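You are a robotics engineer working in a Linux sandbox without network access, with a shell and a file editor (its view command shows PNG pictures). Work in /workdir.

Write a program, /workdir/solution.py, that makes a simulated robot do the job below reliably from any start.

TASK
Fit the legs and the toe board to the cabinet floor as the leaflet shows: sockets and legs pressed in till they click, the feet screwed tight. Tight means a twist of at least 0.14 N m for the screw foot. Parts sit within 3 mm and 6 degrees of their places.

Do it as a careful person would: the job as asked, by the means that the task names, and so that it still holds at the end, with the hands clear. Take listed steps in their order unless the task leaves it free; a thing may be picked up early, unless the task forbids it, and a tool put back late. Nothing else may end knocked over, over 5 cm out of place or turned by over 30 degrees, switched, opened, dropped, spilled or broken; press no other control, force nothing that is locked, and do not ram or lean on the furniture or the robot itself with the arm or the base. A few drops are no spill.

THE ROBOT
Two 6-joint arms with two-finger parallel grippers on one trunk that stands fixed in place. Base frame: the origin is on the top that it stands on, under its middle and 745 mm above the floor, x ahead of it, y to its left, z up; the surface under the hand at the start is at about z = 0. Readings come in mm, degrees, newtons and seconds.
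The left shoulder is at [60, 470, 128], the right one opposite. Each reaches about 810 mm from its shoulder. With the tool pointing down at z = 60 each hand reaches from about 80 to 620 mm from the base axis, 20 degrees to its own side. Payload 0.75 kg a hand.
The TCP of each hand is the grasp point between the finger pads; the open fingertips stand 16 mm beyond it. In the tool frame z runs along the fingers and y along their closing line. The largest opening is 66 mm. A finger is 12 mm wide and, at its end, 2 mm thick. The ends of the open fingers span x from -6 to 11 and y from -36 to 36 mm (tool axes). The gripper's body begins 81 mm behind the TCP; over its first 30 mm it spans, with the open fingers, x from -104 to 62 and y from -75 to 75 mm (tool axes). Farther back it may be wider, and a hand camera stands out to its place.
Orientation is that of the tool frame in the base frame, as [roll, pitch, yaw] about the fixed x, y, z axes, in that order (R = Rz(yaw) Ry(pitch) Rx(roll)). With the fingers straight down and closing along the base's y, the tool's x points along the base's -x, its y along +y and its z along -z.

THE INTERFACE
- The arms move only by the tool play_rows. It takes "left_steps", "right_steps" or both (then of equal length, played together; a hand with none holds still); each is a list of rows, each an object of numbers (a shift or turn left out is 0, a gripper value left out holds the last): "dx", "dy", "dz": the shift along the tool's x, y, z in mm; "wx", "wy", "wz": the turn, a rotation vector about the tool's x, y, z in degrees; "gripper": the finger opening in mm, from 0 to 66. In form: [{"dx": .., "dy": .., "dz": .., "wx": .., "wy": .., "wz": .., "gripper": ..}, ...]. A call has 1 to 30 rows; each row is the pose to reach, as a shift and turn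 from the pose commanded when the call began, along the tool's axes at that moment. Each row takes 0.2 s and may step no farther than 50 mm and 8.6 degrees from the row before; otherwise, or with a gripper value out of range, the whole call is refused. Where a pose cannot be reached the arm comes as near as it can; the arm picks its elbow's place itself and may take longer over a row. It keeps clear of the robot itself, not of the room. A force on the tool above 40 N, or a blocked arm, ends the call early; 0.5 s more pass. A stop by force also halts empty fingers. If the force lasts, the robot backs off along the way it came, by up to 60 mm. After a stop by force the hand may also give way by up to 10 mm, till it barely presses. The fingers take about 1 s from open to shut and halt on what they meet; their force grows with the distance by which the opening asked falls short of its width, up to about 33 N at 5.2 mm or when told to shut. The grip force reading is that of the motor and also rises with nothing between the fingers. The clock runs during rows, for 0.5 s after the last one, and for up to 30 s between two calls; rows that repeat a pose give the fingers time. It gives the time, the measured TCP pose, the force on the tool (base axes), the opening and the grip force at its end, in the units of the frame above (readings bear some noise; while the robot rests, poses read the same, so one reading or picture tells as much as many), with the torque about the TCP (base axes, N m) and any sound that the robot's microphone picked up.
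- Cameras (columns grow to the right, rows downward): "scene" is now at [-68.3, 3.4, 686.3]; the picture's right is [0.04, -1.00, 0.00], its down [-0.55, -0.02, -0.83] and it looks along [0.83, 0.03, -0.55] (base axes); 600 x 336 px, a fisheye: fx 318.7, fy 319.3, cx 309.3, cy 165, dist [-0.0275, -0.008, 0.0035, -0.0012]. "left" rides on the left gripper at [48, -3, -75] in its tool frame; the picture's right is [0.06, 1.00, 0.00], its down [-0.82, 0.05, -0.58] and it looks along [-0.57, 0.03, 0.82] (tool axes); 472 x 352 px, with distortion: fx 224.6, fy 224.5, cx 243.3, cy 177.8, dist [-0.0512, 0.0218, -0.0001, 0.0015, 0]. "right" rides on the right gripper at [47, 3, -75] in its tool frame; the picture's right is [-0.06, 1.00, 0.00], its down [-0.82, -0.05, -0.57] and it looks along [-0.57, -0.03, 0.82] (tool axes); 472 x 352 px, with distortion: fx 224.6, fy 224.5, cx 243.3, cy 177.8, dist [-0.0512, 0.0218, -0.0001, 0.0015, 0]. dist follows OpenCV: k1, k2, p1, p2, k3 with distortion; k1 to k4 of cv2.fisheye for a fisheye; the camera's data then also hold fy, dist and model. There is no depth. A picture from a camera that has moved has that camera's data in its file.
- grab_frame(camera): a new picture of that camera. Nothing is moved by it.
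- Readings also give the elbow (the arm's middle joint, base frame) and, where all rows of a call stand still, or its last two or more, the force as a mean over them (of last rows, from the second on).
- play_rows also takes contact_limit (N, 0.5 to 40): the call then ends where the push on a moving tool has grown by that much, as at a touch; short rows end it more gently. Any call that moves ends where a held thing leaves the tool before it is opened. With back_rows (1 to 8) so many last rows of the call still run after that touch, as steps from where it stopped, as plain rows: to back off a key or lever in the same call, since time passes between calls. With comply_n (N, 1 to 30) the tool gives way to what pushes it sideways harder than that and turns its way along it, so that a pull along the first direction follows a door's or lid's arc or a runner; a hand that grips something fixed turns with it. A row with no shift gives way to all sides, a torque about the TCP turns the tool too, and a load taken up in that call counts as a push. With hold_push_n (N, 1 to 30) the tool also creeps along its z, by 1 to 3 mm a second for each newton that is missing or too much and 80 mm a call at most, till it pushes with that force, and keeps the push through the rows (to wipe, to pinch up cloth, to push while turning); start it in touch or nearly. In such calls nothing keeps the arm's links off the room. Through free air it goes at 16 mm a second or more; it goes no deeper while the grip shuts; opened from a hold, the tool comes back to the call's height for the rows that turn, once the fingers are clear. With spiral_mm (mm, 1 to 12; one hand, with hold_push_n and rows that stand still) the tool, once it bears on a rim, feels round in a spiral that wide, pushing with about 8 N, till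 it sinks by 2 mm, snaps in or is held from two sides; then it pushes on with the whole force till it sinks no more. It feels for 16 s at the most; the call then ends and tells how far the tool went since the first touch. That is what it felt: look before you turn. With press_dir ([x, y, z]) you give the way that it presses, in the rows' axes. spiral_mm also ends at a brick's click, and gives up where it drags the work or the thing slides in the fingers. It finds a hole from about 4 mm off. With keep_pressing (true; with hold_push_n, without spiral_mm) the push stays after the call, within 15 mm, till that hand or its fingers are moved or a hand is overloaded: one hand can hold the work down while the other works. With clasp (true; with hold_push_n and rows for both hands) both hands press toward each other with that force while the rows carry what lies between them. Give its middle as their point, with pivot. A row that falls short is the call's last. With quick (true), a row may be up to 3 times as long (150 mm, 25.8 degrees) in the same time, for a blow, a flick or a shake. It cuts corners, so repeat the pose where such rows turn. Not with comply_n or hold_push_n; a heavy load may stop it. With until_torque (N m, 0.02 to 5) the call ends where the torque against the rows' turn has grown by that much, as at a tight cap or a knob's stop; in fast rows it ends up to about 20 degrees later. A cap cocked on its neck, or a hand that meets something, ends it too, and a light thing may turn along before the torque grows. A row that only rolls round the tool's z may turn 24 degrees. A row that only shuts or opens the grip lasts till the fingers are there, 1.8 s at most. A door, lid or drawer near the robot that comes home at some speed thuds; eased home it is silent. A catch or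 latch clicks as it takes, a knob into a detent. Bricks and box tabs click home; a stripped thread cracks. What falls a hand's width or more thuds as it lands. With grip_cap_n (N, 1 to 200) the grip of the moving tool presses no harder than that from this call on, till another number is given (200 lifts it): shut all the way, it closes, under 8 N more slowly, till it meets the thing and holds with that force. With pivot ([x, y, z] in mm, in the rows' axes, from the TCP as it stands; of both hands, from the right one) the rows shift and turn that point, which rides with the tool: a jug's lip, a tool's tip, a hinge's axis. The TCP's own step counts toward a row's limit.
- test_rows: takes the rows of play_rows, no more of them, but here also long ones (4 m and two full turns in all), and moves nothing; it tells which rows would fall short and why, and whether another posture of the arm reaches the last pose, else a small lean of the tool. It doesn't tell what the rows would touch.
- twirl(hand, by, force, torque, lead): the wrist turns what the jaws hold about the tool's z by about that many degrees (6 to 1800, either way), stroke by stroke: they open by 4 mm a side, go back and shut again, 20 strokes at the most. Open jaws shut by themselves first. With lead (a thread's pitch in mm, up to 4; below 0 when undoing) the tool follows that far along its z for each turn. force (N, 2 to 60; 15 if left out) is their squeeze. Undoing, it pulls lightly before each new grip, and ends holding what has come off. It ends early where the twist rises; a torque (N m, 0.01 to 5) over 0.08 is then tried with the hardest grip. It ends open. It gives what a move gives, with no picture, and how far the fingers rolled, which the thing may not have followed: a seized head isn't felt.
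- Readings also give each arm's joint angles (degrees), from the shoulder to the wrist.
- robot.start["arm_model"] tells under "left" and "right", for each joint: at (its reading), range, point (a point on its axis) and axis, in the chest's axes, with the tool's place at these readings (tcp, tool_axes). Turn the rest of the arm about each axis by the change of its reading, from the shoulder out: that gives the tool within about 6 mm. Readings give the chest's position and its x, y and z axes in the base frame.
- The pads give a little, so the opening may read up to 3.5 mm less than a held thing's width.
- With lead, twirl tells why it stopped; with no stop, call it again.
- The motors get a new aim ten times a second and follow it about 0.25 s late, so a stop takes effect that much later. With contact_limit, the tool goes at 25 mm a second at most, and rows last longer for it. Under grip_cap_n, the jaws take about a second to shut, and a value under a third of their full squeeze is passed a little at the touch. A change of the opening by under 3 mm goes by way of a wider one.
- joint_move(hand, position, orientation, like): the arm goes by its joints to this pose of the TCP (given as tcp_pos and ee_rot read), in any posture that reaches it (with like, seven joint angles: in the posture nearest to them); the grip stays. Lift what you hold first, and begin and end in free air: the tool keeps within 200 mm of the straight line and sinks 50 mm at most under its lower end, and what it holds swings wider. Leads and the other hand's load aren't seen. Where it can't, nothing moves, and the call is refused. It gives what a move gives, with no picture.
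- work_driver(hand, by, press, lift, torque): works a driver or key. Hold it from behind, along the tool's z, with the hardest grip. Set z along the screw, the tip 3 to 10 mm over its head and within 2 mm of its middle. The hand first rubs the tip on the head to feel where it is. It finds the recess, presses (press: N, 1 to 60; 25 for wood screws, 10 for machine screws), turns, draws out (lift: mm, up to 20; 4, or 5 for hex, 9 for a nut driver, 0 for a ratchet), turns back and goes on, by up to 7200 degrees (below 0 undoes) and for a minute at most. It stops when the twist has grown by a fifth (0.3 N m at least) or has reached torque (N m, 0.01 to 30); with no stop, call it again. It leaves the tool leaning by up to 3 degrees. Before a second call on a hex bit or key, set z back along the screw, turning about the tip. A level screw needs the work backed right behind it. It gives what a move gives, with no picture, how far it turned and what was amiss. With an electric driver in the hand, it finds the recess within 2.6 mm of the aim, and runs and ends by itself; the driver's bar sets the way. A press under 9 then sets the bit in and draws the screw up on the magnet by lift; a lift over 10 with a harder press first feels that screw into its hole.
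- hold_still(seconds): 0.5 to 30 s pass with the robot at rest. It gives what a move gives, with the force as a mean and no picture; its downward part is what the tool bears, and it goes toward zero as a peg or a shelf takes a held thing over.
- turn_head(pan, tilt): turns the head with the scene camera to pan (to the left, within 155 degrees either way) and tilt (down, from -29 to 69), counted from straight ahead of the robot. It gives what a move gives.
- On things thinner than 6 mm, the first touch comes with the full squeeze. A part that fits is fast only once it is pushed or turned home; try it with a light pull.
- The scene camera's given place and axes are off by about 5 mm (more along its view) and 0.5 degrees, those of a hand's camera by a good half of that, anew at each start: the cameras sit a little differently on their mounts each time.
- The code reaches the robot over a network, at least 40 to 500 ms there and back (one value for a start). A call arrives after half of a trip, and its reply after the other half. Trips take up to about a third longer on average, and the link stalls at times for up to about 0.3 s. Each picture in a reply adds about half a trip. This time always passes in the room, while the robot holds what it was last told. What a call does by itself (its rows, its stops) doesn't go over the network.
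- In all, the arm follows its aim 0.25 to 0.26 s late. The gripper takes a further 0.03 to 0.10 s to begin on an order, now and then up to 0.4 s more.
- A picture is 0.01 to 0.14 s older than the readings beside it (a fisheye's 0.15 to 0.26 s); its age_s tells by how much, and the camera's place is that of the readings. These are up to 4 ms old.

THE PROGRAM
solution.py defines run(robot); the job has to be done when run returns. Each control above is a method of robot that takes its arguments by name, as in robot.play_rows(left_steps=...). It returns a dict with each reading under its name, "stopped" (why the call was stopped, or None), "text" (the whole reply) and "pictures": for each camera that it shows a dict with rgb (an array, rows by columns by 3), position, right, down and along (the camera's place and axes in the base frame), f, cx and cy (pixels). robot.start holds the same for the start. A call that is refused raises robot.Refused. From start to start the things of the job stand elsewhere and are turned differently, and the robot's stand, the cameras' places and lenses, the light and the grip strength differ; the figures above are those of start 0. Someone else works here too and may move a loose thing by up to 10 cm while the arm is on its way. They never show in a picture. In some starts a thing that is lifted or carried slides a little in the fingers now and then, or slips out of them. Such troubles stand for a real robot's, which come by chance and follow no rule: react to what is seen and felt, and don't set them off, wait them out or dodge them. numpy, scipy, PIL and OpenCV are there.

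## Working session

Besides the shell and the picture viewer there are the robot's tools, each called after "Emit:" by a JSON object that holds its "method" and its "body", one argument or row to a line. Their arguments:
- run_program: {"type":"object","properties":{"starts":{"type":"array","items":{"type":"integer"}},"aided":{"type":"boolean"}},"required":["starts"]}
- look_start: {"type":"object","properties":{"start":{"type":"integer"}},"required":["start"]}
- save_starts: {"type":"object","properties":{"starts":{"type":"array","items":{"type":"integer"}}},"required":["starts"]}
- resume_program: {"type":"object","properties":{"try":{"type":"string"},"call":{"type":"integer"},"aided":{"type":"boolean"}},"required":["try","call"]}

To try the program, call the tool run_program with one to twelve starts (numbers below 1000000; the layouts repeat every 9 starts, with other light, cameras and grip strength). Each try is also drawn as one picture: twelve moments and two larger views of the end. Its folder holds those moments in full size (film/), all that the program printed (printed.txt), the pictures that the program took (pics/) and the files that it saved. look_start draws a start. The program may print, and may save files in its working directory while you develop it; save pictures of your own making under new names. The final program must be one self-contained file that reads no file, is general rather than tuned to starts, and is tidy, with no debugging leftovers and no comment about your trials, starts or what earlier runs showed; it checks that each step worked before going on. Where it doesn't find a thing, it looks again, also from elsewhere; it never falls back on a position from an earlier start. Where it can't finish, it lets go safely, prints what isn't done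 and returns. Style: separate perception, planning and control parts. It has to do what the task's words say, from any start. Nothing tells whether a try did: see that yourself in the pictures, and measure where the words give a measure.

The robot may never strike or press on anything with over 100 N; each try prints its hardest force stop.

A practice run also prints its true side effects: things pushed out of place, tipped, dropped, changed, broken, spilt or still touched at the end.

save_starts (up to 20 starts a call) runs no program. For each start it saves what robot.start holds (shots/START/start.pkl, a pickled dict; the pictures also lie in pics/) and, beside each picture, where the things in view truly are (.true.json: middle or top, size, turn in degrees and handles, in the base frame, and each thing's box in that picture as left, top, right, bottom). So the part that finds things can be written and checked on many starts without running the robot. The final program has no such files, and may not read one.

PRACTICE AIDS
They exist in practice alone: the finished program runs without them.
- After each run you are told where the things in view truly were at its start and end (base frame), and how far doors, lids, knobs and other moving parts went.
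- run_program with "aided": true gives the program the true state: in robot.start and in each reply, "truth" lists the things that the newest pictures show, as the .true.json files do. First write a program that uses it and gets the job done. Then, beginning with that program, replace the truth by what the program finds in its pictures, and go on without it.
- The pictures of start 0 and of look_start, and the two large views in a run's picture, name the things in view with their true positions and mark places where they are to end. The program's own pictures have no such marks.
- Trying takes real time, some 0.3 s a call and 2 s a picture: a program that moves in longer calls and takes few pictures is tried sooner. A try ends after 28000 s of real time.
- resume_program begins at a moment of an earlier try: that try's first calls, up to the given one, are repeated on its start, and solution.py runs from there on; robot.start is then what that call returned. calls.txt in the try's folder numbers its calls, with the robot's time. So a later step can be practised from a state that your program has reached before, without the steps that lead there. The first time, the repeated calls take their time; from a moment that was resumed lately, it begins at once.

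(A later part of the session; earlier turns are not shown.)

View /workdir/m.png

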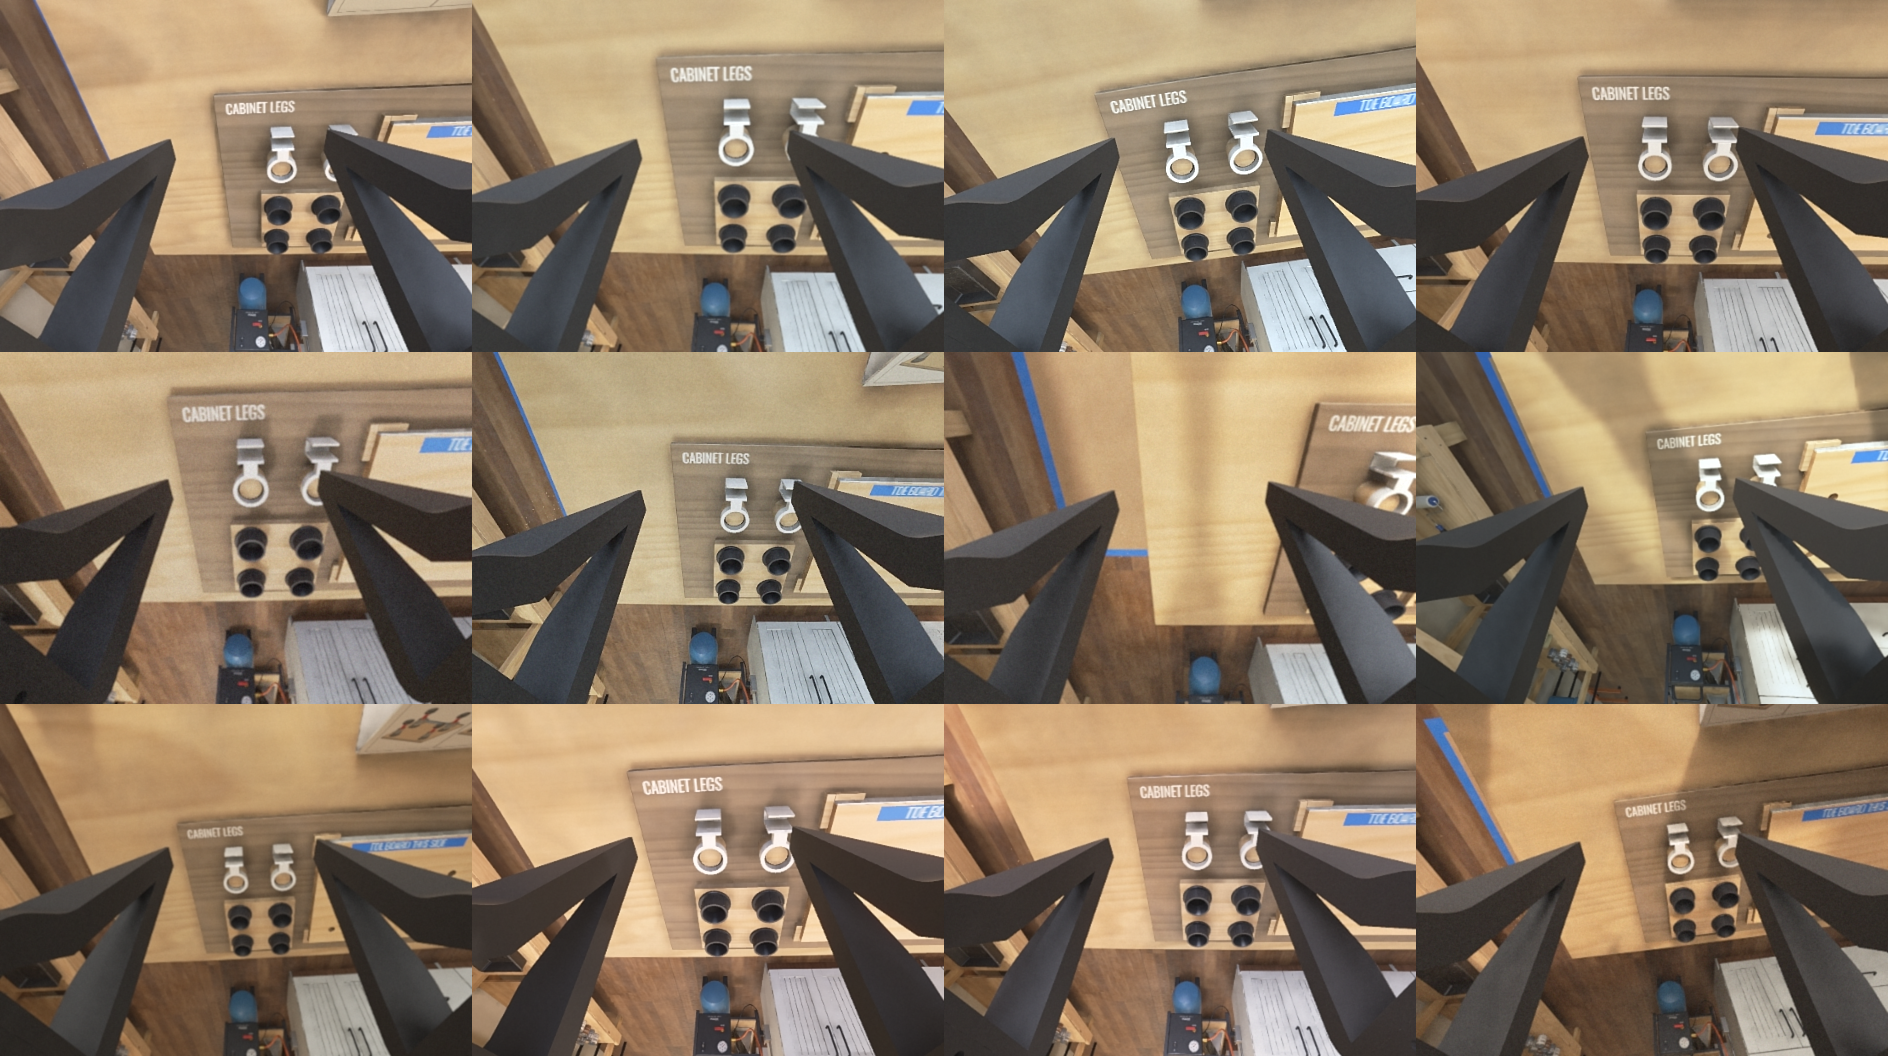

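```bash
mkdir -p /workdir/dev; cd /workdir; cat > dev/base.py <<'E'
import numpy as np, cv2, pickle, math
from scipy.spatial.transform import Rotation as Rot
np.set_printoptions(precision=2,suppress=True,linewidth=200)
def rpy(R): return Rot.from_matrix(R).as_euler('xyz',degrees=True)
def mat(e): return Rot.from_euler('xyz',e,degrees=True).as_matrix()
def rv(v): return Rot.from_rotvec(v,degrees=True).as_matrix()
DOWN=np.diag([-1.,1,-1])
def down(yaw=0,pitch=0): return rv([0,0,yaw])@rv([0,pitch,0])@DOWN
LOG=[]
def keep(tag,r):
    LOG.append((tag,r)); return r
def dump():
    pickle.dump(LOG,open('log.pkl','wb'))
def jm(robot,hand,p,R):
    return robot.joint_move(hand=hand,position=[float(x) for x in p],orientation=[float(x) for x in rpy(R)])
E
cat > dev/e1.py <<'E'
def run(robot):
    r=robot.turn_head(pan=6,tilt=50); print(r['text'], list(r['pictures']))
    def shot(tag,hand,p,R):
        try:
            r=jm(robot,hand,p,R)
        except robot.Refused as e:
            print(tag,'refused',e); return
        print(tag,r['text'])
        g=robot.grab_frame(camera=hand); keep(tag,g)
        print(g.keys(), g['text'])
    shot('a','right',[400,-100,260],down(180,0))
    shot('leaf0','right',[400,25,230],down(180,-25))
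    shot('leaf1','right',[330,25,200],down(180,-20))
    shot('leaf2','right',[320,-80,200],down(180,-15))
    shot('leaf3','right',[320,110,200],down(180,-15))
    shot('leaf4','right',[340,110,130],down(180,-15))
    shot('leaf5','right',[340,-80,130],down(180,-15))
    r=robot.play_rows(right_steps=[{'dz':-30},{'dz':-60}]); print(r['text'],list(r['pictures']))
    dump()
E
cat dev/base.py dev/e1.py > solution.py
```

```text
(no output)
```

Emit:
{"method": "run_program", "body": {
  "starts": [0],
  "aided": true
}}

```text
start 0: the program ran to its end; ended at 9 s after 12 calls; force stops 0; side effects: none; picture: runs/003_start0/film.png
truly, at the start (base frame, mm): toe clip middle [439.0, -150.0, 31.0], turned 90.0 degrees; toe clip middle [439.0, -235.0, 31.0], turned 90.0 degrees; short toe board middle [520.0, 435.0, 52.0], turned 180.0 degrees; leg socket middle [635.0, -150.0, 33.0], turned 90.0 degrees; cabinet leg middle [637.0, 280.0, 46.0], turned 90.0 degrees; screw foot middle [637.0, 358.0, 32.0], turned 90.0 degrees; leg socket middle [550.0, -150.0, 33.0], turned 90.0 degrees; cabinet leg middle [559.0, 280.0, 46.0], turned 90.0 degrees; screw foot middle [559.0, 358.0, 32.0], turned 90.0 degrees; leg socket middle [635.0, -235.0, 33.0], turned 90.0 degrees; cabinet leg middle [481.0, 280.0, 46.0], turned 90.0 degrees; screw foot middle [481.0, 358.0, 32.0], turned 90.0 degrees; leg socket middle [550.0, -235.0, 33.0], turned 90.0 degrees; cabinet leg middle [403.0, 280.0, 46.0], turned 90.0 degrees; screw foot middle [403.0, 358.0, 32.0], turned 90.0 degrees; legs leaflet middle [174.0, 25.0, 133.0], turned 90.0 degrees
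truly, at the end (base frame, mm): toe clip middle [439.0, -150.0, 31.0], turned 90.0 degrees; toe clip middle [439.0, -235.0, 31.0], turned 90.0 degrees; short toe board middle [520.0, 435.0, 52.0], turned 180.0 degrees; cabinet leg middle [637.0, 280.0, 46.0], turned 90.0 degrees; screw foot middle [637.0, 358.0, 32.0], turned 90.0 degrees; cabinet leg middle [559.0, 280.0, 46.0], turned 90.0 degrees; screw foot middle [559.0, 358.0, 32.0], turned 90.0 degrees; leg socket middle [635.0, -235.0, 33.0], turned 90.0 degrees; cabinet leg middle [481.0, 280.0, 46.0], turned 90.0 degrees; screw foot middle [481.0, 358.0, 32.0], turned 90.0 degrees; leg socket middle [550.0, -235.0, 33.0], turned 90.0 degrees; cabinet leg middle [403.0, 280.0, 46.0], turned 90.0 degrees; screw foot middle [403.0, 358.0, 32.0], turned 90.0 degrees; legs leaflet middle [174.0, 25.0, 133.0], turned 90.0 degrees; cabinet floor panel middle [520.0, 70.0, 21.0], turned 90.0 degrees; legs jig board middle [520.0, 70.0, 21.0], turned 90.0 degrees
1 refused it found no way there; nothing moved
leaf2 time_s: 6.1
left_tcp_pos: [378.5, 644.8, 223.3]
left_ee_rot: [-179.4, -1.4, -179.8]
left_wrist_force: [0.1, 0.2, -0.3]
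left_moment: [-0.07, 0.05, -0.02]
left_grip_width: 66.0
left_gripper_force: 0.1
left_joint angles: [-28.6, 1.8, 0.0, 88.8, -0.2, 91.0, -28.5]
left_elbow: [120.0, 503.0, 426.0]
right_tcp_pos: [322.0, -79.8, 184.3]
right_ee_rot: [178.3, 16.0, -0.5]
right_wrist_force: [10.0, 13.3, 3.7]
right_moment: [-0.25, 0.06, 0.07]
right_grip_width: 66.0
right_gripper_force: 0.0
right_joint angles: [51.3, 31.6, 0.0, 53.9, 11.9, 105.6, -126.4]
right_elbow: [189.8, -307.9, 353.0]
chest position: [-0.1, 0.1, 127.8]
chest axes: [[1.0, 0.0, 0.0], [0.0, 1.0, 0.0], [0.0, 0.0, 1.0]]
head pan, tilt: [6.1, 50.0]
dict_keys(['stopped', 'text', 'taken', 'truth', 'pictures']) taken
leaf3 refused it found no way there; nothing moved
leaf4 refused it found no way there; nothing moved
leaf5 time_s: 7.5
left_tcp_pos: [378.5, 644.8, 223.3]
left_ee_rot: [-179.4, -1.4, -179.8]
left_wrist_force: [-0.9, 0.5, -0.2]
left_moment: [-0.03, 0.01, -0.02]
left_grip_width: 66.0
left_gripper_force: 0.1
left_joint angles: [-28.6, 1.8, 0.0, 88.8, -0.2, 91.0, -28.5]
left_elbow: [120.0, 503.0, 426.0]
right_tcp_pos: [338.9, -80.1, 127.5]
right_ee_rot: [179.5, 15.5, -0.3]
right_wrist_force: [1.0, 0.4, 3.3]
right_moment: [-0.12, 0.19, 0.02]
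right_grip_width: 66.0
right_gripper_force: 0.1
right_joint angles: [49.7, 33.3, 0.0, 61.7, 11.5, 95.4, -130.1]
right_elbow: [199.1, -305.9, 346.0]
chest position: [-0.1, 0.1, 127.8]
chest axes: [[1.0, 0.0, 0.0], [0.0, 1.0, 0.0], [0.0, 0.0, 1.0]]
head pan, tilt: [6.1, 50.0]
dict_keys(['stopped', 'text', 'taken', 'truth', 'pictures']) taken
time_s: 8.7
left_tcp_pos: [378.5, 644.8, 223.3]
left_ee_rot: [-179.4, -1.4, -179.8]
left_wrist_force: [0.4, 0.5, 0.2]
left_moment: [-0.06, 0.03, 0.02]
left_grip_width: 66.0
left_gripper_force: 0.0
left_joint angles: [-28.6, 1.8, 0.0, 88.8, -0.2, 91.0, -28.5]
left_elbow: [120.0, 503.0, 426.0]
right_tcp_pos: [354.1, -80.4, 178.8]
right_ee_rot: [179.2, 15.6, -0.1]
right_wrist_force: [-8.7, -10.7, -4.9]
right_moment: [0.07, -0.19, -0.04]
right_grip_width: 66.0
right_gripper_force: 0.0
right_joint angles: [48.4, 36.6, 0.0, 46.1, 11.6, 108.0, -129.1]
right_elbow: [209.9, -300.0, 333.1]
right joints allow a turn about the tool's z of: [300.0, -40.0]
chest position: [-0.1, 0.1, 127.8]
chest axes: [[1.0, 0.0, 0.0], [0.0, 1.0, 0.0], [0.0, 0.0, 1.0]]
head pan, tilt: [6.1, 50.0] []
```

```bash
cd /workdir/runs/003_start0; ls -R . | head -50; cat calls.txt; grep -n -E "refused|right_tcp|ee_rot" printed.txt | grep -v left
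```

```text
.:
calls.txt
film
film.png
log.pkl
pics
printed.txt
solution.py

./film:
00_0s.png
01_0s.png
02_0s.png
03_6s.png
04_6s.png
05_6s.png
06_6s.png
07_6s.png
08_6s.png
09_9s.png
10_9s.png
11_9s.png

./pics:
000_left.json
000_left.png
000_right.json
000_right.png
000_scene.json
000_scene.png
003_right.json
003_right.png
008_right.json
008_right.png
012_right.json
012_right.png
1 1.3 s turn_head
2 4.2 s joint_move
3 4.4 s grab_frame
4 6.1 s joint_move
5 6.2 s grab_frame
6 7.5 s joint_move
7 7.6 s grab_frame
8 8.7 s play_rows
10:right_tcp_pos: [313.5, -276.4, 254.0]
11:right_ee_rot: [-179.5, -0.6, -179.8]
30:right_tcp_pos: [400.0, -101.1, 253.6]
31:right_ee_rot: [179.1, 0.6, -0.4]
42:leaf0 refused it found no way there; nothing moved
43:leaf1 refused it found no way there; nothing moved
53:right_tcp_pos: [322.0, -79.8, 184.3]
54:right_ee_rot: [178.3, 16.0, -0.5]
65:leaf3 refused it found no way there; nothing moved
66:leaf4 refused it found no way there; nothing moved
76:right_tcp_pos: [338.9, -80.1, 127.5]
77:right_ee_rot: [179.5, 15.5, -0.3]
97:right_tcp_pos: [354.1, -80.4, 178.8]
98:right_ee_rot: [179.2, 15.6, -0.1]
```

View /workdir/runs/003_start0/film.png

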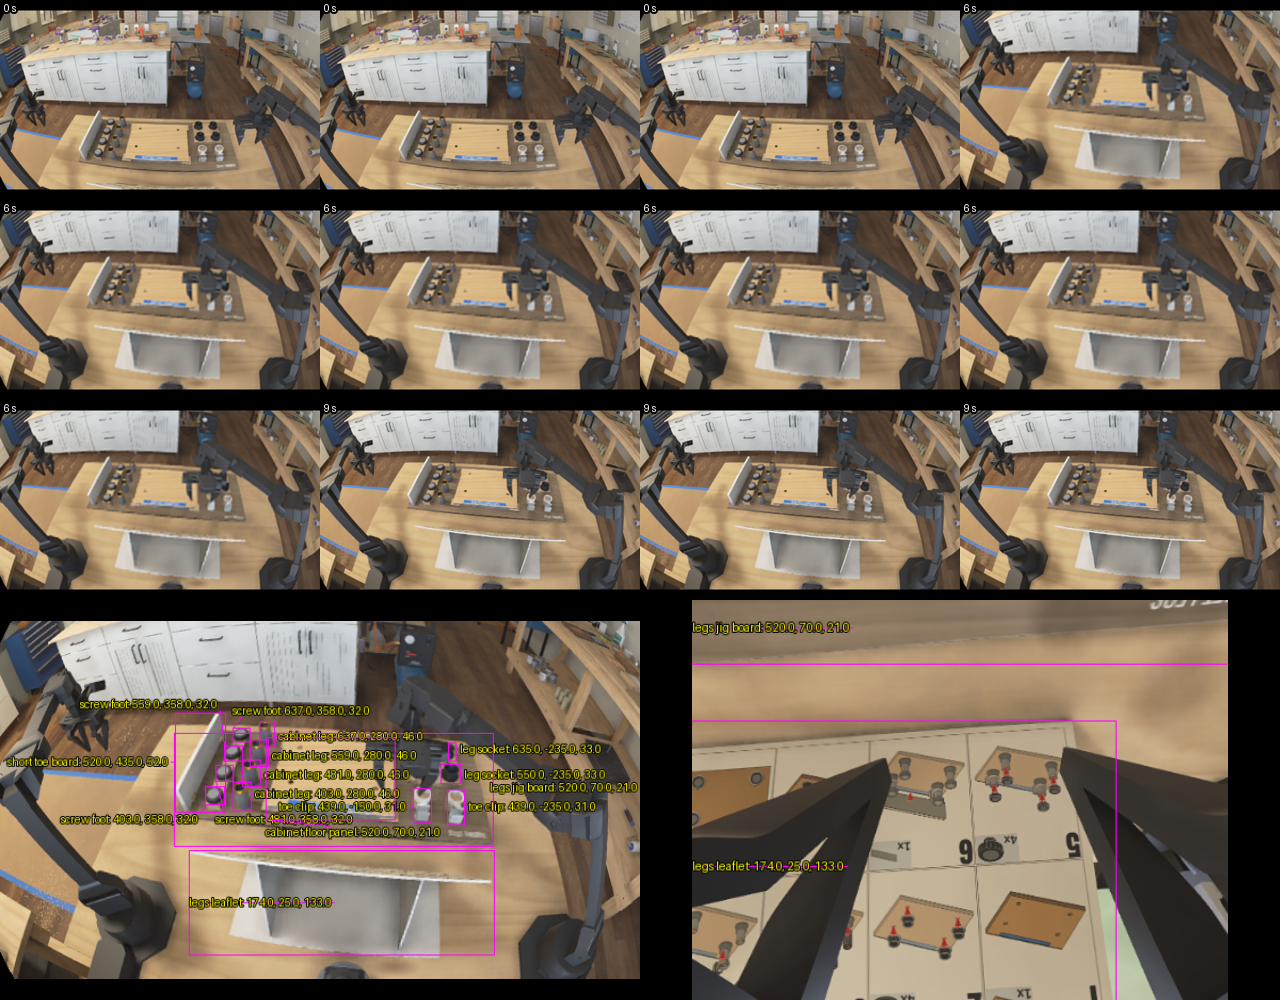

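```bash
cd /workdir; cat > dev/e1.py <<'E'
def run(robot):
    r=robot.turn_head(pan=6,tilt=50)
    def shot(tag,hand,p,R):
        try:
            r=jm(robot,hand,p,R)
        except robot.Refused as e:
            print(tag,'refused',e); return
        robot.hold_still(seconds=0.6)
        g=robot.grab_frame(camera=hand); keep(tag,(hand,r,g))
        print(tag,r[hand+'_tcp_pos'],r[hand+'_ee_rot'])
    shot('a','right',[400,-100,260],down(180,0))
    for i,(x,y,z,t) in enumerate([(280,-130,235,5),(275,-30,235,0),(300,-30,110,-5),(300,-130,110,-5),(330,-80,200,-10)]):
        shot(f'r{i}','right',[x,y,z],down(180,t))
    shot('a','right',[400,-100,260],down(180,0))
    shot('a','right',[350,-350,260],down(0,0))
    shot('a','left',[400,180,260],down(180,0))
    for i,(x,y,z,t) in enumerate([(280,180,235,5),(275,80,235,0),(300,80,110,-5),(300,180,110,-5),(330,130,200,-10)]):
        shot(f'l{i}','left',[x,y,z],down(180,t))
    dump()
E
cat dev/base.py dev/e1.py > solution.py
```

```text
(no output)
```

Emit:
{"method": "run_program", "body": {
  "starts": [0],
  "aided": true
}}

```text
start 0: the program ran to its end; ended at 45 s after 43 calls; force stops 0; side effects: none; picture: runs/004_start0/film.png
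truly, at the start (base frame, mm): toe clip middle [439.0, -150.0, 31.0], turned 90.0 degrees; toe clip middle [439.0, -235.0, 31.0], turned 90.0 degrees; short toe board middle [520.0, 435.0, 52.0], turned 180.0 degrees; leg socket middle [635.0, -150.0, 33.0], turned 90.0 degrees; cabinet leg middle [637.0, 280.0, 46.0], turned 90.0 degrees; screw foot middle [637.0, 358.0, 32.0], turned 90.0 degrees; leg socket middle [550.0, -150.0, 33.0], turned 90.0 degrees; cabinet leg middle [559.0, 280.0, 46.0], turned 90.0 degrees; screw foot middle [559.0, 358.0, 32.0], turned 90.0 degrees; leg socket middle [635.0, -235.0, 33.0], turned 90.0 degrees; cabinet leg middle [481.0, 280.0, 46.0], turned 90.0 degrees; screw foot middle [481.0, 358.0, 32.0], turned 90.0 degrees; leg socket middle [550.0, -235.0, 33.0], turned 90.0 degrees; cabinet leg middle [403.0, 280.0, 46.0], turned 90.0 degrees; screw foot middle [403.0, 358.0, 32.0], turned 90.0 degrees; legs leaflet middle [174.0, 25.0, 133.0], turned 90.0 degrees
truly, at the end (base frame, mm): toe clip middle [439.0, -150.0, 31.0], turned 90.0 degrees; toe clip middle [439.0, -235.0, 31.0], turned 90.0 degrees; short toe board middle [520.0, 435.0, 52.0], turned 180.0 degrees; leg socket middle [635.0, -150.0, 33.0], turned 90.0 degrees; cabinet leg middle [637.0, 280.0, 46.0], turned 90.0 degrees; screw foot middle [637.0, 358.0, 32.0], turned 90.0 degrees; leg socket middle [550.0, -150.0, 33.0], turned 90.0 degrees; screw foot middle [559.0, 358.0, 32.0], turned 90.0 degrees; leg socket middle [635.0, -235.0, 33.0], turned 90.0 degrees; cabinet leg middle [481.0, 280.0, 46.0], turned 90.0 degrees; screw foot middle [481.0, 358.0, 32.0], turned 90.0 degrees; leg socket middle [550.0, -235.0, 33.0], turned 90.0 degrees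; cabinet leg middle [403.0, 280.0, 46.0], turned 90.0 degrees; screw foot middle [403.0, 358.0, 32.0], turned 90.0 degrees; legs leaflet middle [174.0, 25.0, 133.0], turned 90.0 degrees; cabinet floor panel middle [520.0, 70.0, 21.0], turned 90.0 degrees
a [400.9, -99.8, 253.6] [179.3, 0.5, -0.2]
r0 [281.2, -127.9, 223.7] [178.5, -4.0, 0.3]
r1 [275.3, -31.5, 228.0] [179.2, 0.3, 0.2]
r2 [300.2, -31.3, 106.4] [179.4, 5.2, 0.0]
r3 [298.9, -130.1, 98.0] [178.7, 6.2, -0.1]
r4 [328.8, -80.8, 192.8] [179.0, 10.5, -0.1]
a [399.2, -98.7, 253.1] [179.4, 0.8, 0.2]
a [351.5, -348.7, 253.5] [-179.6, -1.2, -179.4]
a [399.0, 180.4, 253.3] [-179.2, 1.0, 0.4]
l0 [281.3, 178.4, 227.2] [-178.7, -4.0, 0.1]
l1 [275.2, 82.2, 227.7] [-178.9, 0.3, 0.1]
l2 [299.7, 80.4, 108.6] [-179.4, 5.0, 0.0]
l3 [299.7, 179.8, 100.3] [-178.7, 6.1, 0.1]
l4 [327.6, 131.4, 192.7] [-179.0, 10.3, 0.0]
```

```bash
cd /workdir; python3 - <<'E'
import pickle,cv2,numpy as np
L=pickle.load(open('runs/004_start0/log.pkl','rb'))
ims={t:g['pictures'][h]['rgb'][::-1,::-1] for t,(h,r,g) in L}
m=np.vstack([np.hstack([ims[k] for k in row]) for row in (['r0','r1','l1','l0'],['r3','r2','l2','l3'],['r4','r4','l4','l4'])])
cv2.imwrite('m.png',m[:,:,::-1])
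print(L[3][1][2]['truth'])
E
```

```text
[{'name': 'toe clip', 'centre': [439.0, -150.0, 31.0], 'size': [43.0, 75.0, 38.0], 'yaw': 90.0, 'tilt': 0, 'foot_top_z': [12.0, 50.0]}, {'name': 'toe clip', 'centre': [439.0, -235.0, 31.0], 'size': [43.0, 75.0, 38.0], 'yaw': 90.0, 'tilt': 0, 'foot_top_z': [12.0, 50.0]}, {'name': 'short toe board', 'centre': [520.0, 435.0, 52.0], 'size': [305.0, 12.0, 80.0], 'yaw': 180.0, 'tilt': 0, 'foot_top_z': [12.0, 92.0]}, {'name': 'leg socket', 'centre': [635.0, -150.0, 33.0], 'size': [52.0, 51.0, 37.0], 'yaw': 90.0, 'tilt': 0, 'foot_top_z': [14.0, 51.0]}, {'name': 'cabinet leg', 'centre': [637.0, 280.0, 46.0], 'size': [33.0, 33.0, 68.0], 'yaw': 90.0, 'tilt': 0, 'foot_top_z': [12.0, 80.0]}, {'name': 'screw foot', 'centre': [637.0, 358.0, 32.0], 'size': [47.0, 46.0, 33.0], 'yaw': 90.0, 'tilt': 0, 'foot_top_z': [15.0, 48.0]}, {'name': 'leg socket', 'centre': [550.0, -150.0, 33.0], 'size': [52.0, 51.0, 37.0], 'yaw': 90.0, 'tilt': 0, 'foot_top_z': [14.0, 51.0]}, {'name': 'cabinet leg', 'centre': [559.0, 280.0, 46.0], 'size': [33.0, 33.0, 68.0], 'yaw': 90.0, 'tilt': 0, 'foot_top_z': [12.0, 80.0]}, {'name': 'screw foot', 'centre': [559.0, 358.0, 32.0], 'size': [47.0, 46.0, 33.0], 'yaw': 90.0, 'tilt': 0, 'foot_top_z': [15.0, 48.0]}, {'name': 'leg socket', 'centre': [635.0, -235.0, 33.0], 'size': [52.0, 51.0, 37.0], 'yaw': 90.0, 'tilt': 0, 'foot_top_z': [14.0, 51.0]}, {'name': 'cabinet leg', 'centre': [481.0, 280.0, 46.0], 'size': [33.0, 33.0, 68.0], 'yaw': 90.0, 'tilt': 0, 'foot_top_z': [12.0, 80.0]}, {'name': 'screw foot', 'centre': [481.0, 358.0, 32.0], 'size': [47.0, 46.0, 33.0], 'yaw': 90.0, 'tilt': 0, 'foot_top_z': [15.0, 48.0]}, {'name': 'leg socket', 'centre': [550.0, -235.0, 33.0], 'size': [52.0, 51.0, 37.0], 'yaw': 90.0, 'tilt': 0, 'foot_top_z':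 [14.0, 51.0]}, {'name': 'cabinet leg', 'centre': [403.0, 280.0, 46.0], 'size': [33.0, 33.0, 68.0], 'yaw': 90.0, 'tilt': 0, 'foot_top_z': [12.0, 80.0]}, {'name': 'screw foot', 'centre': [403.0, 358.0, 32.0], 'size': [47.0, 46.0, 33.0], 'yaw': 90.0, 'tilt': 0, 'foot_top_z': [15.0, 48.0]}, {'name': 'legs leaflet', 'centre': [174.0, 25.0, 133.0], 'size': [420.0, 193.0, 265.0], 'yaw': 90.0, 'tilt': 0, 'foot_top_z': [0.0, 265.0]}]
```

View /workdir/m.png

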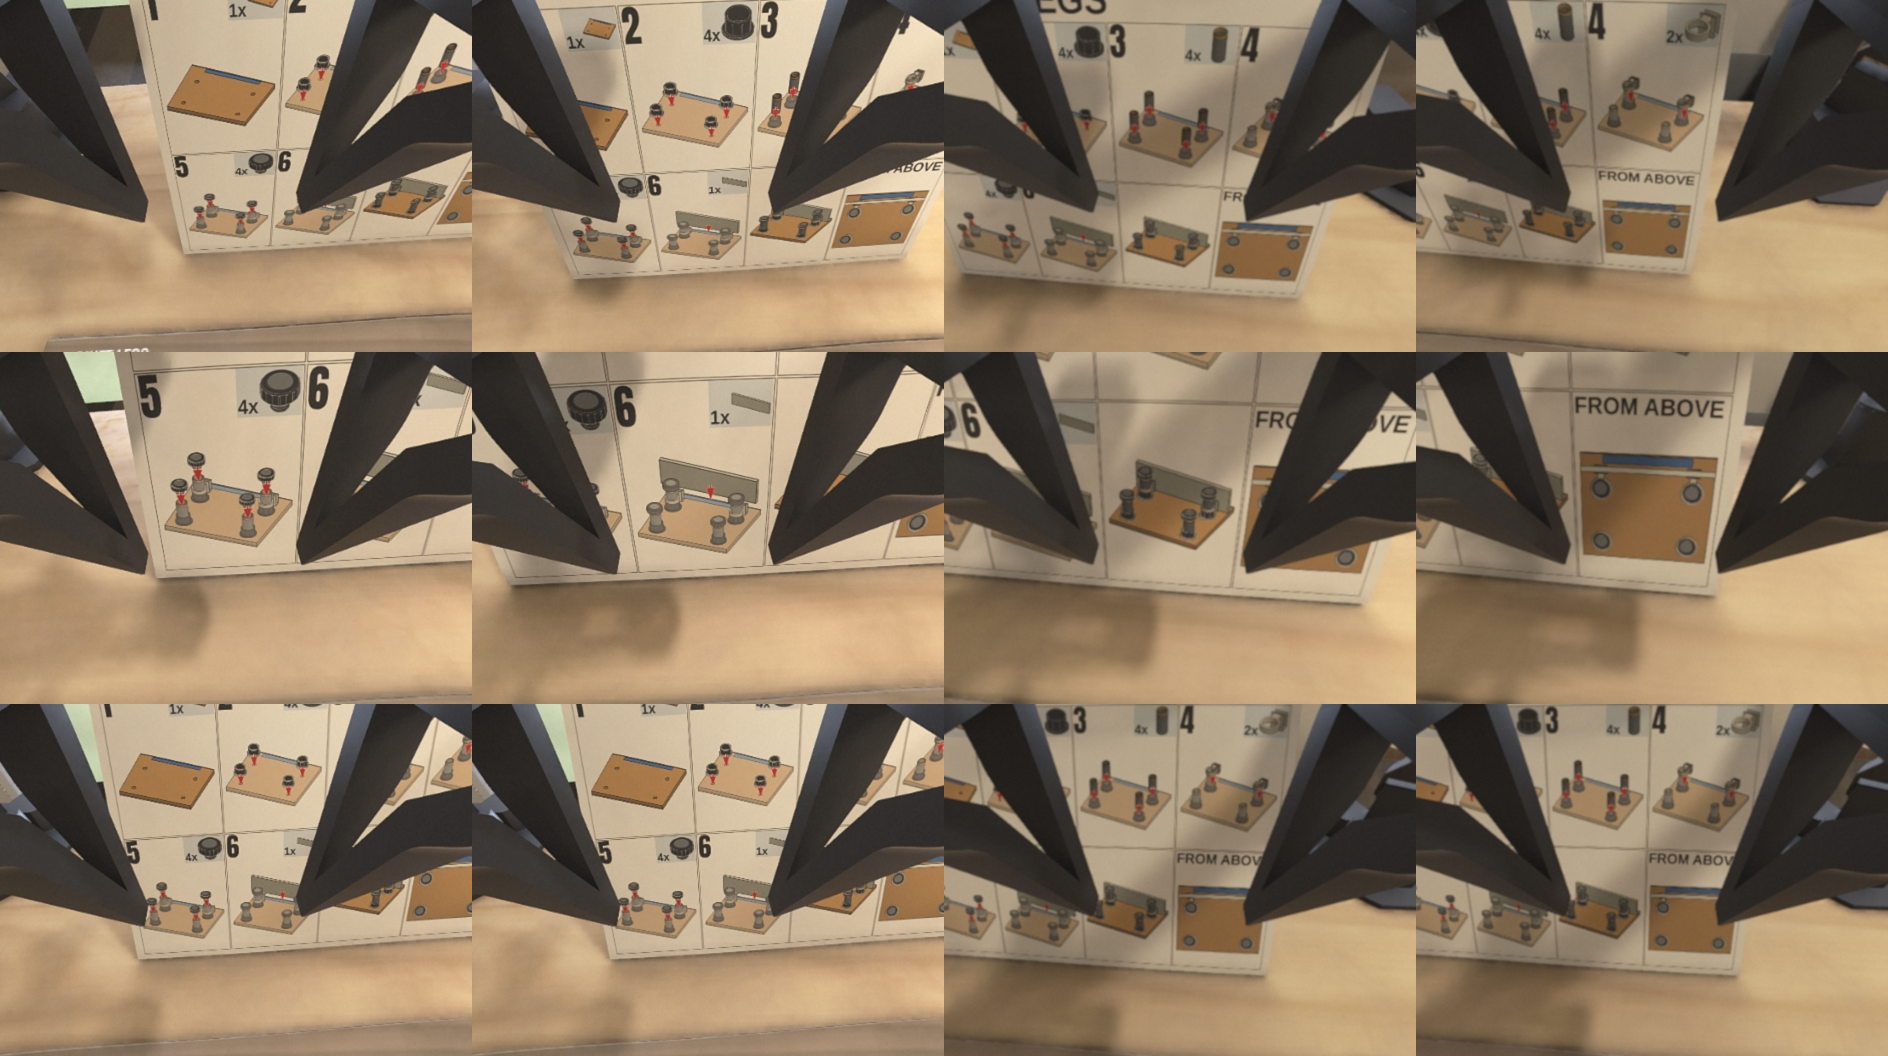

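```bash
cd /workdir; python3 - <<'E'
import pickle,cv2,numpy as np
L=pickle.load(open('runs/004_start0/log.pkl','rb'))
ims={t:g['pictures'][h]['rgb'][::-1,::-1] for t,(h,r,g) in L}
def crop(k,x,y,w=160,h=160,s=4):
    c=ims[k][y:y+h,x:x+w].astype(float); c=np.clip(c/np.percentile(c,98)*245,0,255).astype(np.uint8)
    return cv2.resize(c,None,fx=s,fy=s,interpolation=cv2.INTER_LANCZOS4)
m=np.vstack([np.hstack([crop('l0',160,0),crop('r3',150,60),crop('r2',150,60)]),np.hstack([crop('l2',150,60),crop('l3',150,60),crop('r1',150,0)])])
cv2.imwrite('m.png',m[:,:,::-1])
E
```

```text
(no output)
```

View /workdir/m.png

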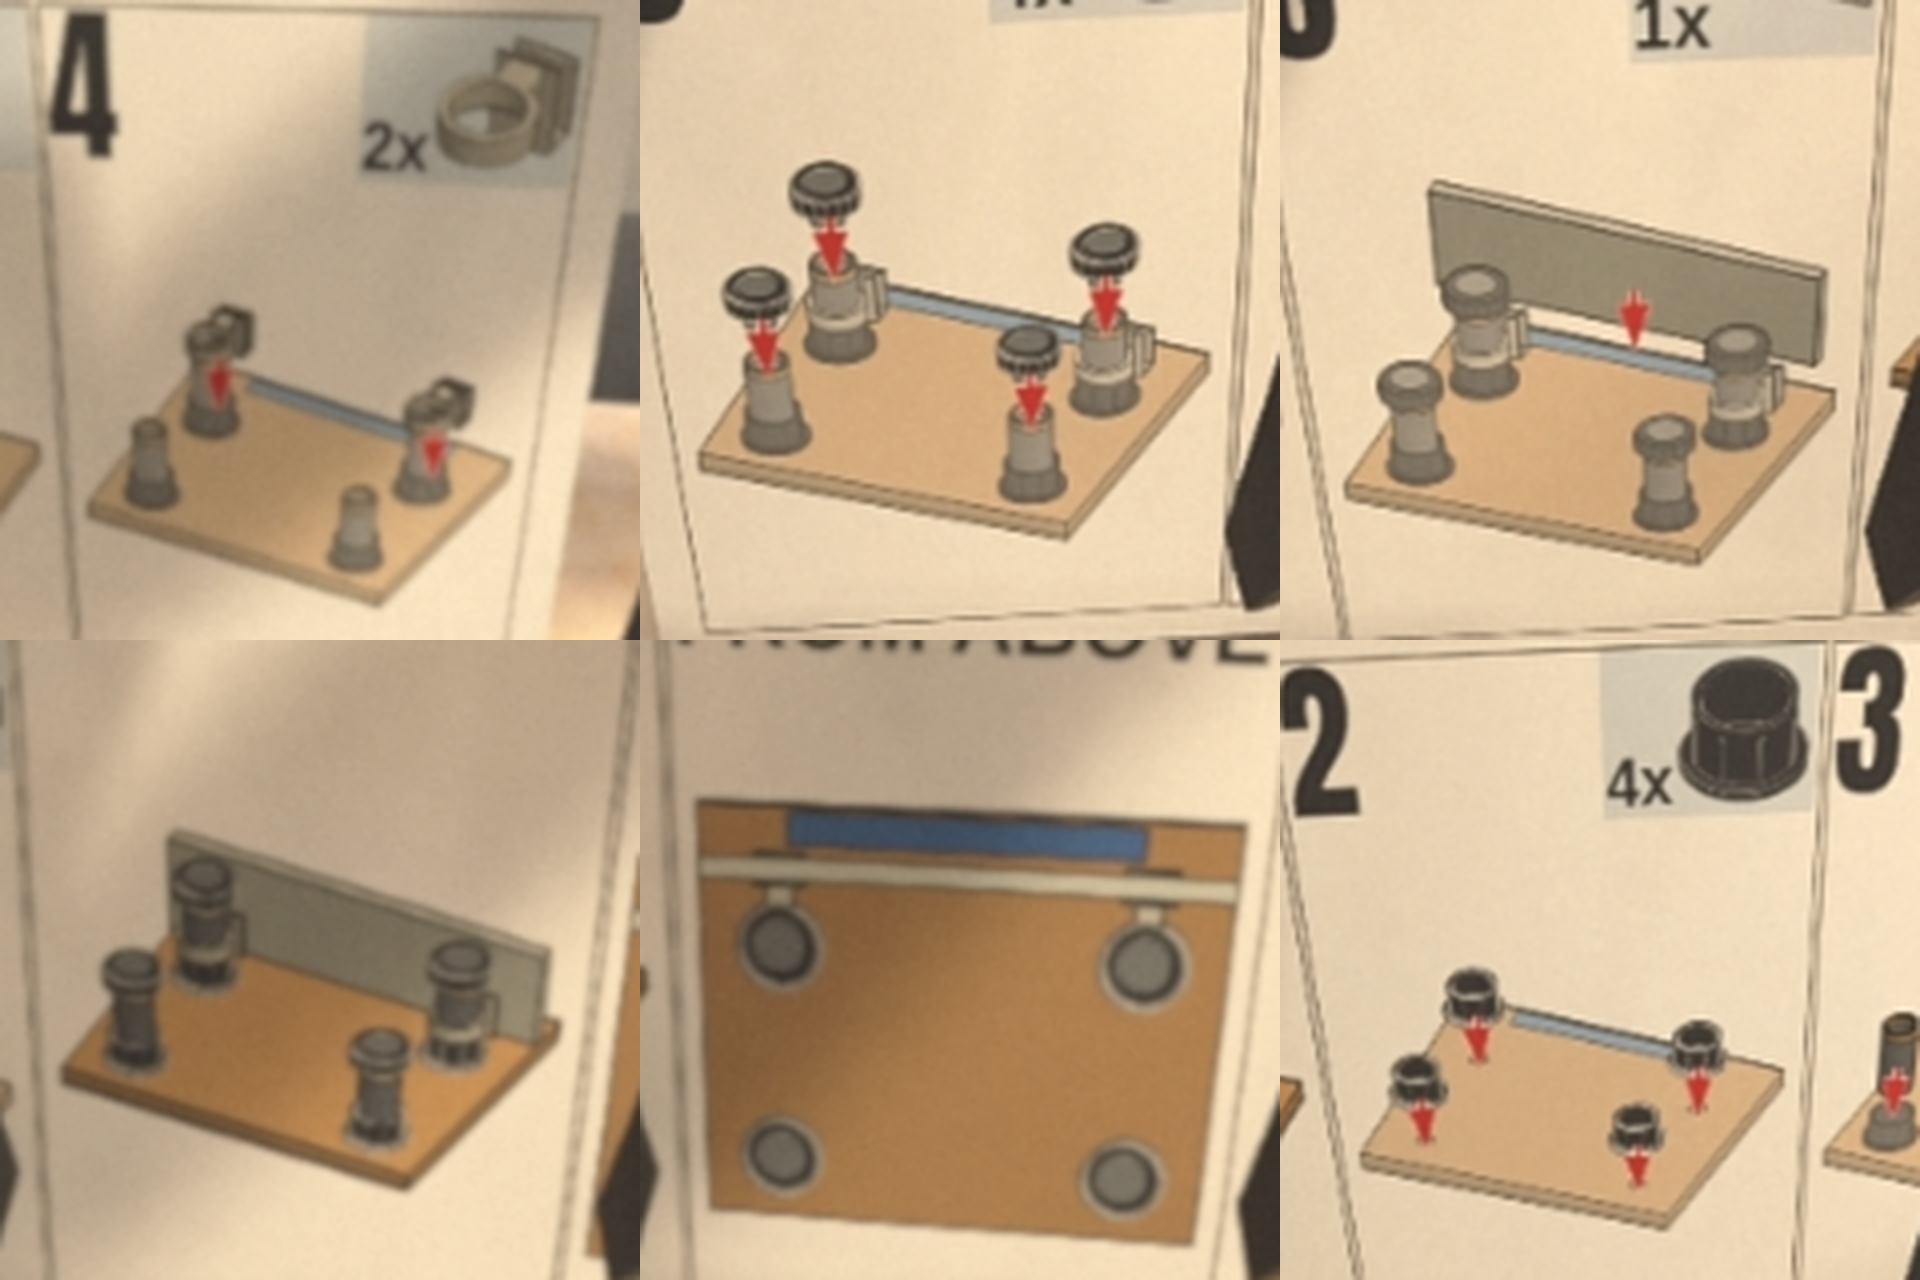

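```bash
cd /workdir; cat > dev/cam.py <<'E'
import numpy as np, cv2
def camR(p): return np.array([p['right'],p['down'],p['along']],float).T
def project(p,X,R=None,t=None):
    R=camR(p) if R is None else R; t=p['position'] if t is None else t
    c=(np.atleast_2d(X)-t)@R; x=c[:,0]/c[:,2]; y=c[:,1]/c[:,2]; d=p['dist']
    r2=x*x+y*y
    if p['model']=='fisheye':
        r=np.sqrt(r2)+1e-12; th=np.arctan(r); s=th*(1+d[0]*th**2+d[1]*th**4+d[2]*th**6+d[3]*th**8)/r
        u,v=x*s,y*s
    else:
        s=1+d[0]*r2+d[1]*r2**2+d[4]*r2**3
        u=x*s+2*d[2]*x*y+d[3]*(r2+2*x*x); v=y*s+d[2]*(r2+2*y*y)+2*d[3]*x*y
    return np.stack([p['f']*u+p['cx'],p['fy']*v+p['cy']],1)
def rays(p,uv):
    K=np.array([[p['f'],0,p['cx']],[0,p['fy'],p['cy']],[0,0,1.]]); uv=np.asarray(uv,float).reshape(-1,1,2)
    n=(cv2.fisheye.undistortPoints(uv,K,np.array(p['dist'],float)) if p['model']=='fisheye' else cv2.undistortPoints(uv,K,np.array(p['dist'],float))).reshape(-1,2)
    return np.c_[n,np.ones(len(n))]
def onplane(p,uv,z,R=None,t=None):
    R=camR(p) if R is None else R; t=p['position'] if t is None else t
    d=rays(p,uv)@R.T; return t+d*((z-t[2])/d[:,2])[:,None]
def ortho(p,z,x0,x1,y0,y1,s=1,R=None,t=None):
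    xs=np.arange(x1,x0,-1/s); ys=np.arange(y1,y0,-1/s); Y,X=np.meshgrid(ys,xs)
    uv=project(p,np.c_[X.ravel(),Y.ravel(),np.full(X.size,z)],R,t).reshape(*X.shape,2).astype(np.float32)
    return cv2.remap(p['rgb'],uv[...,0],uv[...,1],cv2.INTER_CUBIC)
E
python3 - <<'E'
import sys; sys.path.insert(0,'/workdir/dev')
from cam import *
import pickle
np.set_printoptions(precision=1,suppress=True,linewidth=200)
A=[];H=[]
for s in range(18):
    d=pickle.load(open(f'/workdir/shots/{s}/start.pkl','rb')); p=d['pictures']['scene']
    o=ortho(p,30,330,720,-320,500,1); A.append(o)
    g=cv2.GaussianBlur(o.mean(2),(0,0),3); hs=[]
    for x,y in [(475,185),(475,-45),(610,185),(610,-45)]:
        r,c=720-x,500-y; w=g[r-20:r+21,c-20:c+21]; i,j=np.unravel_index(w.argmin(),w.shape); hs+= [x+20-i,y+20-j]
    H.append(hs); print(s,hs)
print(np.median(H,0))
cv2.imwrite('/workdir/m.png',cv2.resize(np.mean([A[i] for i in (0,1,3,4,6,8,9,12)],0).astype(np.uint8),None,fx=2,fy=2)[:,:,::-1])
E
```

```text
0 [np.int64(482), np.int64(170), np.int64(481), np.int64(-42), np.int64(614), np.int64(169), np.int64(613), np.int64(-43)]
1 [np.int64(481), np.int64(185), np.int64(481), np.int64(-27), np.int64(614), np.int64(186), np.int64(612), np.int64(-28)]
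2 [np.int64(475), np.int64(187), np.int64(474), np.int64(-25), np.int64(605), np.int64(188), np.int64(602), np.int64(-25)]
3 [np.int64(485), np.int64(181), np.int64(486), np.int64(-33), np.int64(619), np.int64(183), np.int64(620), np.int64(-32)]
4 [np.int64(482), np.int64(172), np.int64(482), np.int64(-39), np.int64(612), np.int64(171), np.int64(613), np.int64(-39)]
5 [np.int64(472), np.int64(189), np.int64(474), np.int64(-25), np.int64(603), np.int64(189), np.int64(603), np.int64(-25)]
6 [np.int64(475), np.int64(185), np.int64(474), np.int64(-27), np.int64(609), np.int64(185), np.int64(608), np.int64(-27)]
7 [np.int64(474), np.int64(185), np.int64(473), np.int64(-25), np.int64(602), np.int64(186), np.int64(601), np.int64(-25)]
8 [np.int64(478), np.int64(174), np.int64(477), np.int64(-34), np.int64(608), np.int64(174), np.int64(607), np.int64(-34)]
9 [np.int64(479), np.int64(184), np.int64(481), np.int64(-27), np.int64(610), np.int64(186), np.int64(612), np.int64(-25)]
10 [np.int64(474), np.int64(173), np.int64(474), np.int64(-38), np.int64(618), np.int64(205), np.int64(605), np.int64(-38)]
11 [np.int64(474), np.int64(179), np.int64(471), np.int64(-32), np.int64(605), np.int64(178), np.int64(604), np.int64(-33)]
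12 [np.int64(483), np.int64(176), np.int64(481), np.int64(-34), np.int64(616), np.int64(175), np.int64(614), np.int64(-36)]
13 [np.int64(476), np.int64(182), np.int64(473), np.int64(-29), np.int64(608), np.int64(182), np.int64(606), np.int64(-31)]
14 [np.int64(480), np.int64(175), np.int64(481), np.int64(-36), np.int64(610), np.int64(174), np.int64(611), np.int64(-36)]
15 [np.int64(479), np.int64(186), np.int64(479), np.int64(-29), np.int64(613), np.int64(184), np.int64(613), np.int64(-29)]
16 [np.int64(466), np.int64(165), np.int64(463), np.int64(-44), np.int64(593), np.int64(165), np.int64(594), np.int64(-46)]
17 [np.int64(474), np.int64(173), np.int64(475), np.int64(-37), np.int64(602), np.int64(172), np.int64(604), np.int64(-37)]
[477.  180.  476.  -32.5 609.5 182.5 607.5 -32.5]
```

View /workdir/m.png

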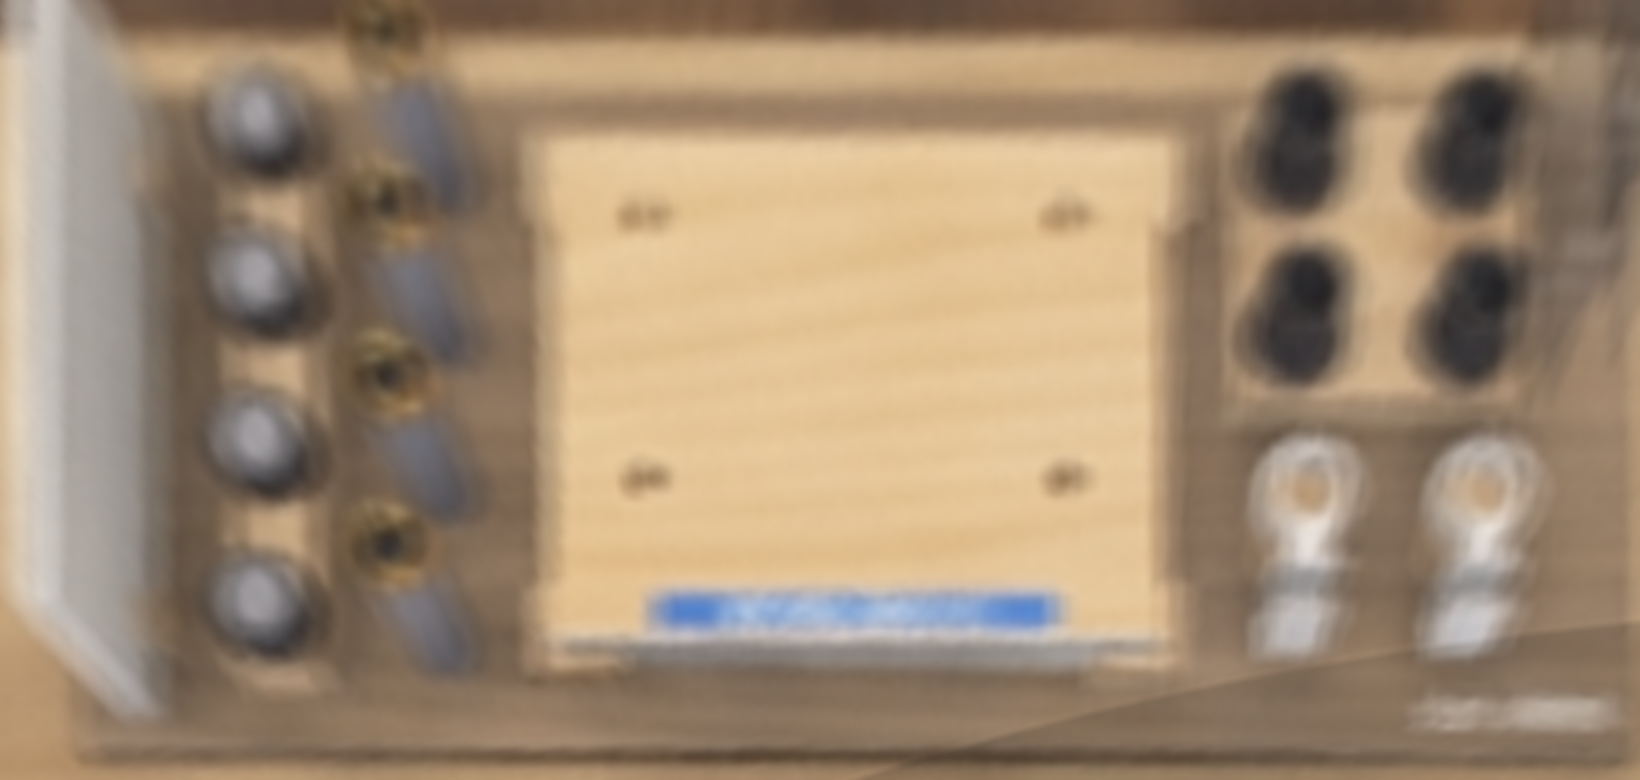

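```bash
cd /workdir; cat >> dev/base.py <<'E'
SH={'left':np.array([60,470,128.]),'right':np.array([60,-470,128.])}
def lean(hand,p,tilt,daz=0,flip=False,az=None):
    d=np.asarray(p)[:2]-SH[hand][:2]
    a=np.degrees(np.arctan2(d[1],d[0]))+daz if az is None else az
    R=rv([0,0,a])@rv([0,-tilt,0])@DOWN
    return R@rv([0,0,180]) if flip else R
E
cat > dev/e1.py <<'E'
def run(robot):
    r=robot.turn_head(pan=6,tilt=48)
    robot.hold_still(seconds=0.6)
    keep('s',('scene',r,robot.grab_frame(camera='scene')))
    def shot(tag,hand,p,R,pic=True):
        try:
            r=jm(robot,hand,p,R)
        except robot.Refused as e:
            print(tag,'refused',e); return
        r=robot.hold_still(seconds=0.6)
        if pic: keep(tag,(hand,r,robot.grab_frame(camera=hand),np.array(p),R))
        print(tag,p,r[hand+'_tcp_pos'],r[hand+'_ee_rot'],r[hand+'_joint angles'])
    h='right'
    for i,(p,t,kw) in enumerate([([440,-190,150],0,dict(az=0)),([440,-235,85],0,dict(az=0)),([430,-235,80],20,dict(az=80)),([430,-190,90],-15,dict(az=90)),([540,-235,90],10,{}),([540,-235,75],35,{}),([580,-190,110],35,dict(flip=True)),([440,-190,110],35,dict(flip=True)),
       ([475,-35,130],35,dict(flip=True)),([475,-35,90],25,{}),([605,-35,90],50,{}),([560,0,130],55,dict(flip=True)),([450,-35,200],35,{})]):
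        shot(f'r{i}',h,p,lean(h,p,t,**kw))
    shot('a','right',[350,-350,260],down(0,0),False)
    h='left'
    for i,(p,t,kw) in enumerate([([400,320,200],0,dict(az=0)),([403,280,130],0,{}),([403,358,125],0,{}),([380,320,110],30,dict(az=0)),([500,320,160],35,dict(flip=True)),([480,435,150],0,dict(az=0)),([475,175,130],35,dict(flip=True)),([475,175,120],0,{}),([605,175,120],30,{}),([475,-35,130],45,{}),([560,100,140],45,dict(flip=True))]):
        shot(f'l{i}',h,p,lean(h,p,t,**kw))
    keep('s2',('scene',r,robot.grab_frame(camera='scene')))
    dump()
E
cat dev/base.py dev/e1.py > solution.py
```

```text
(no output)
```

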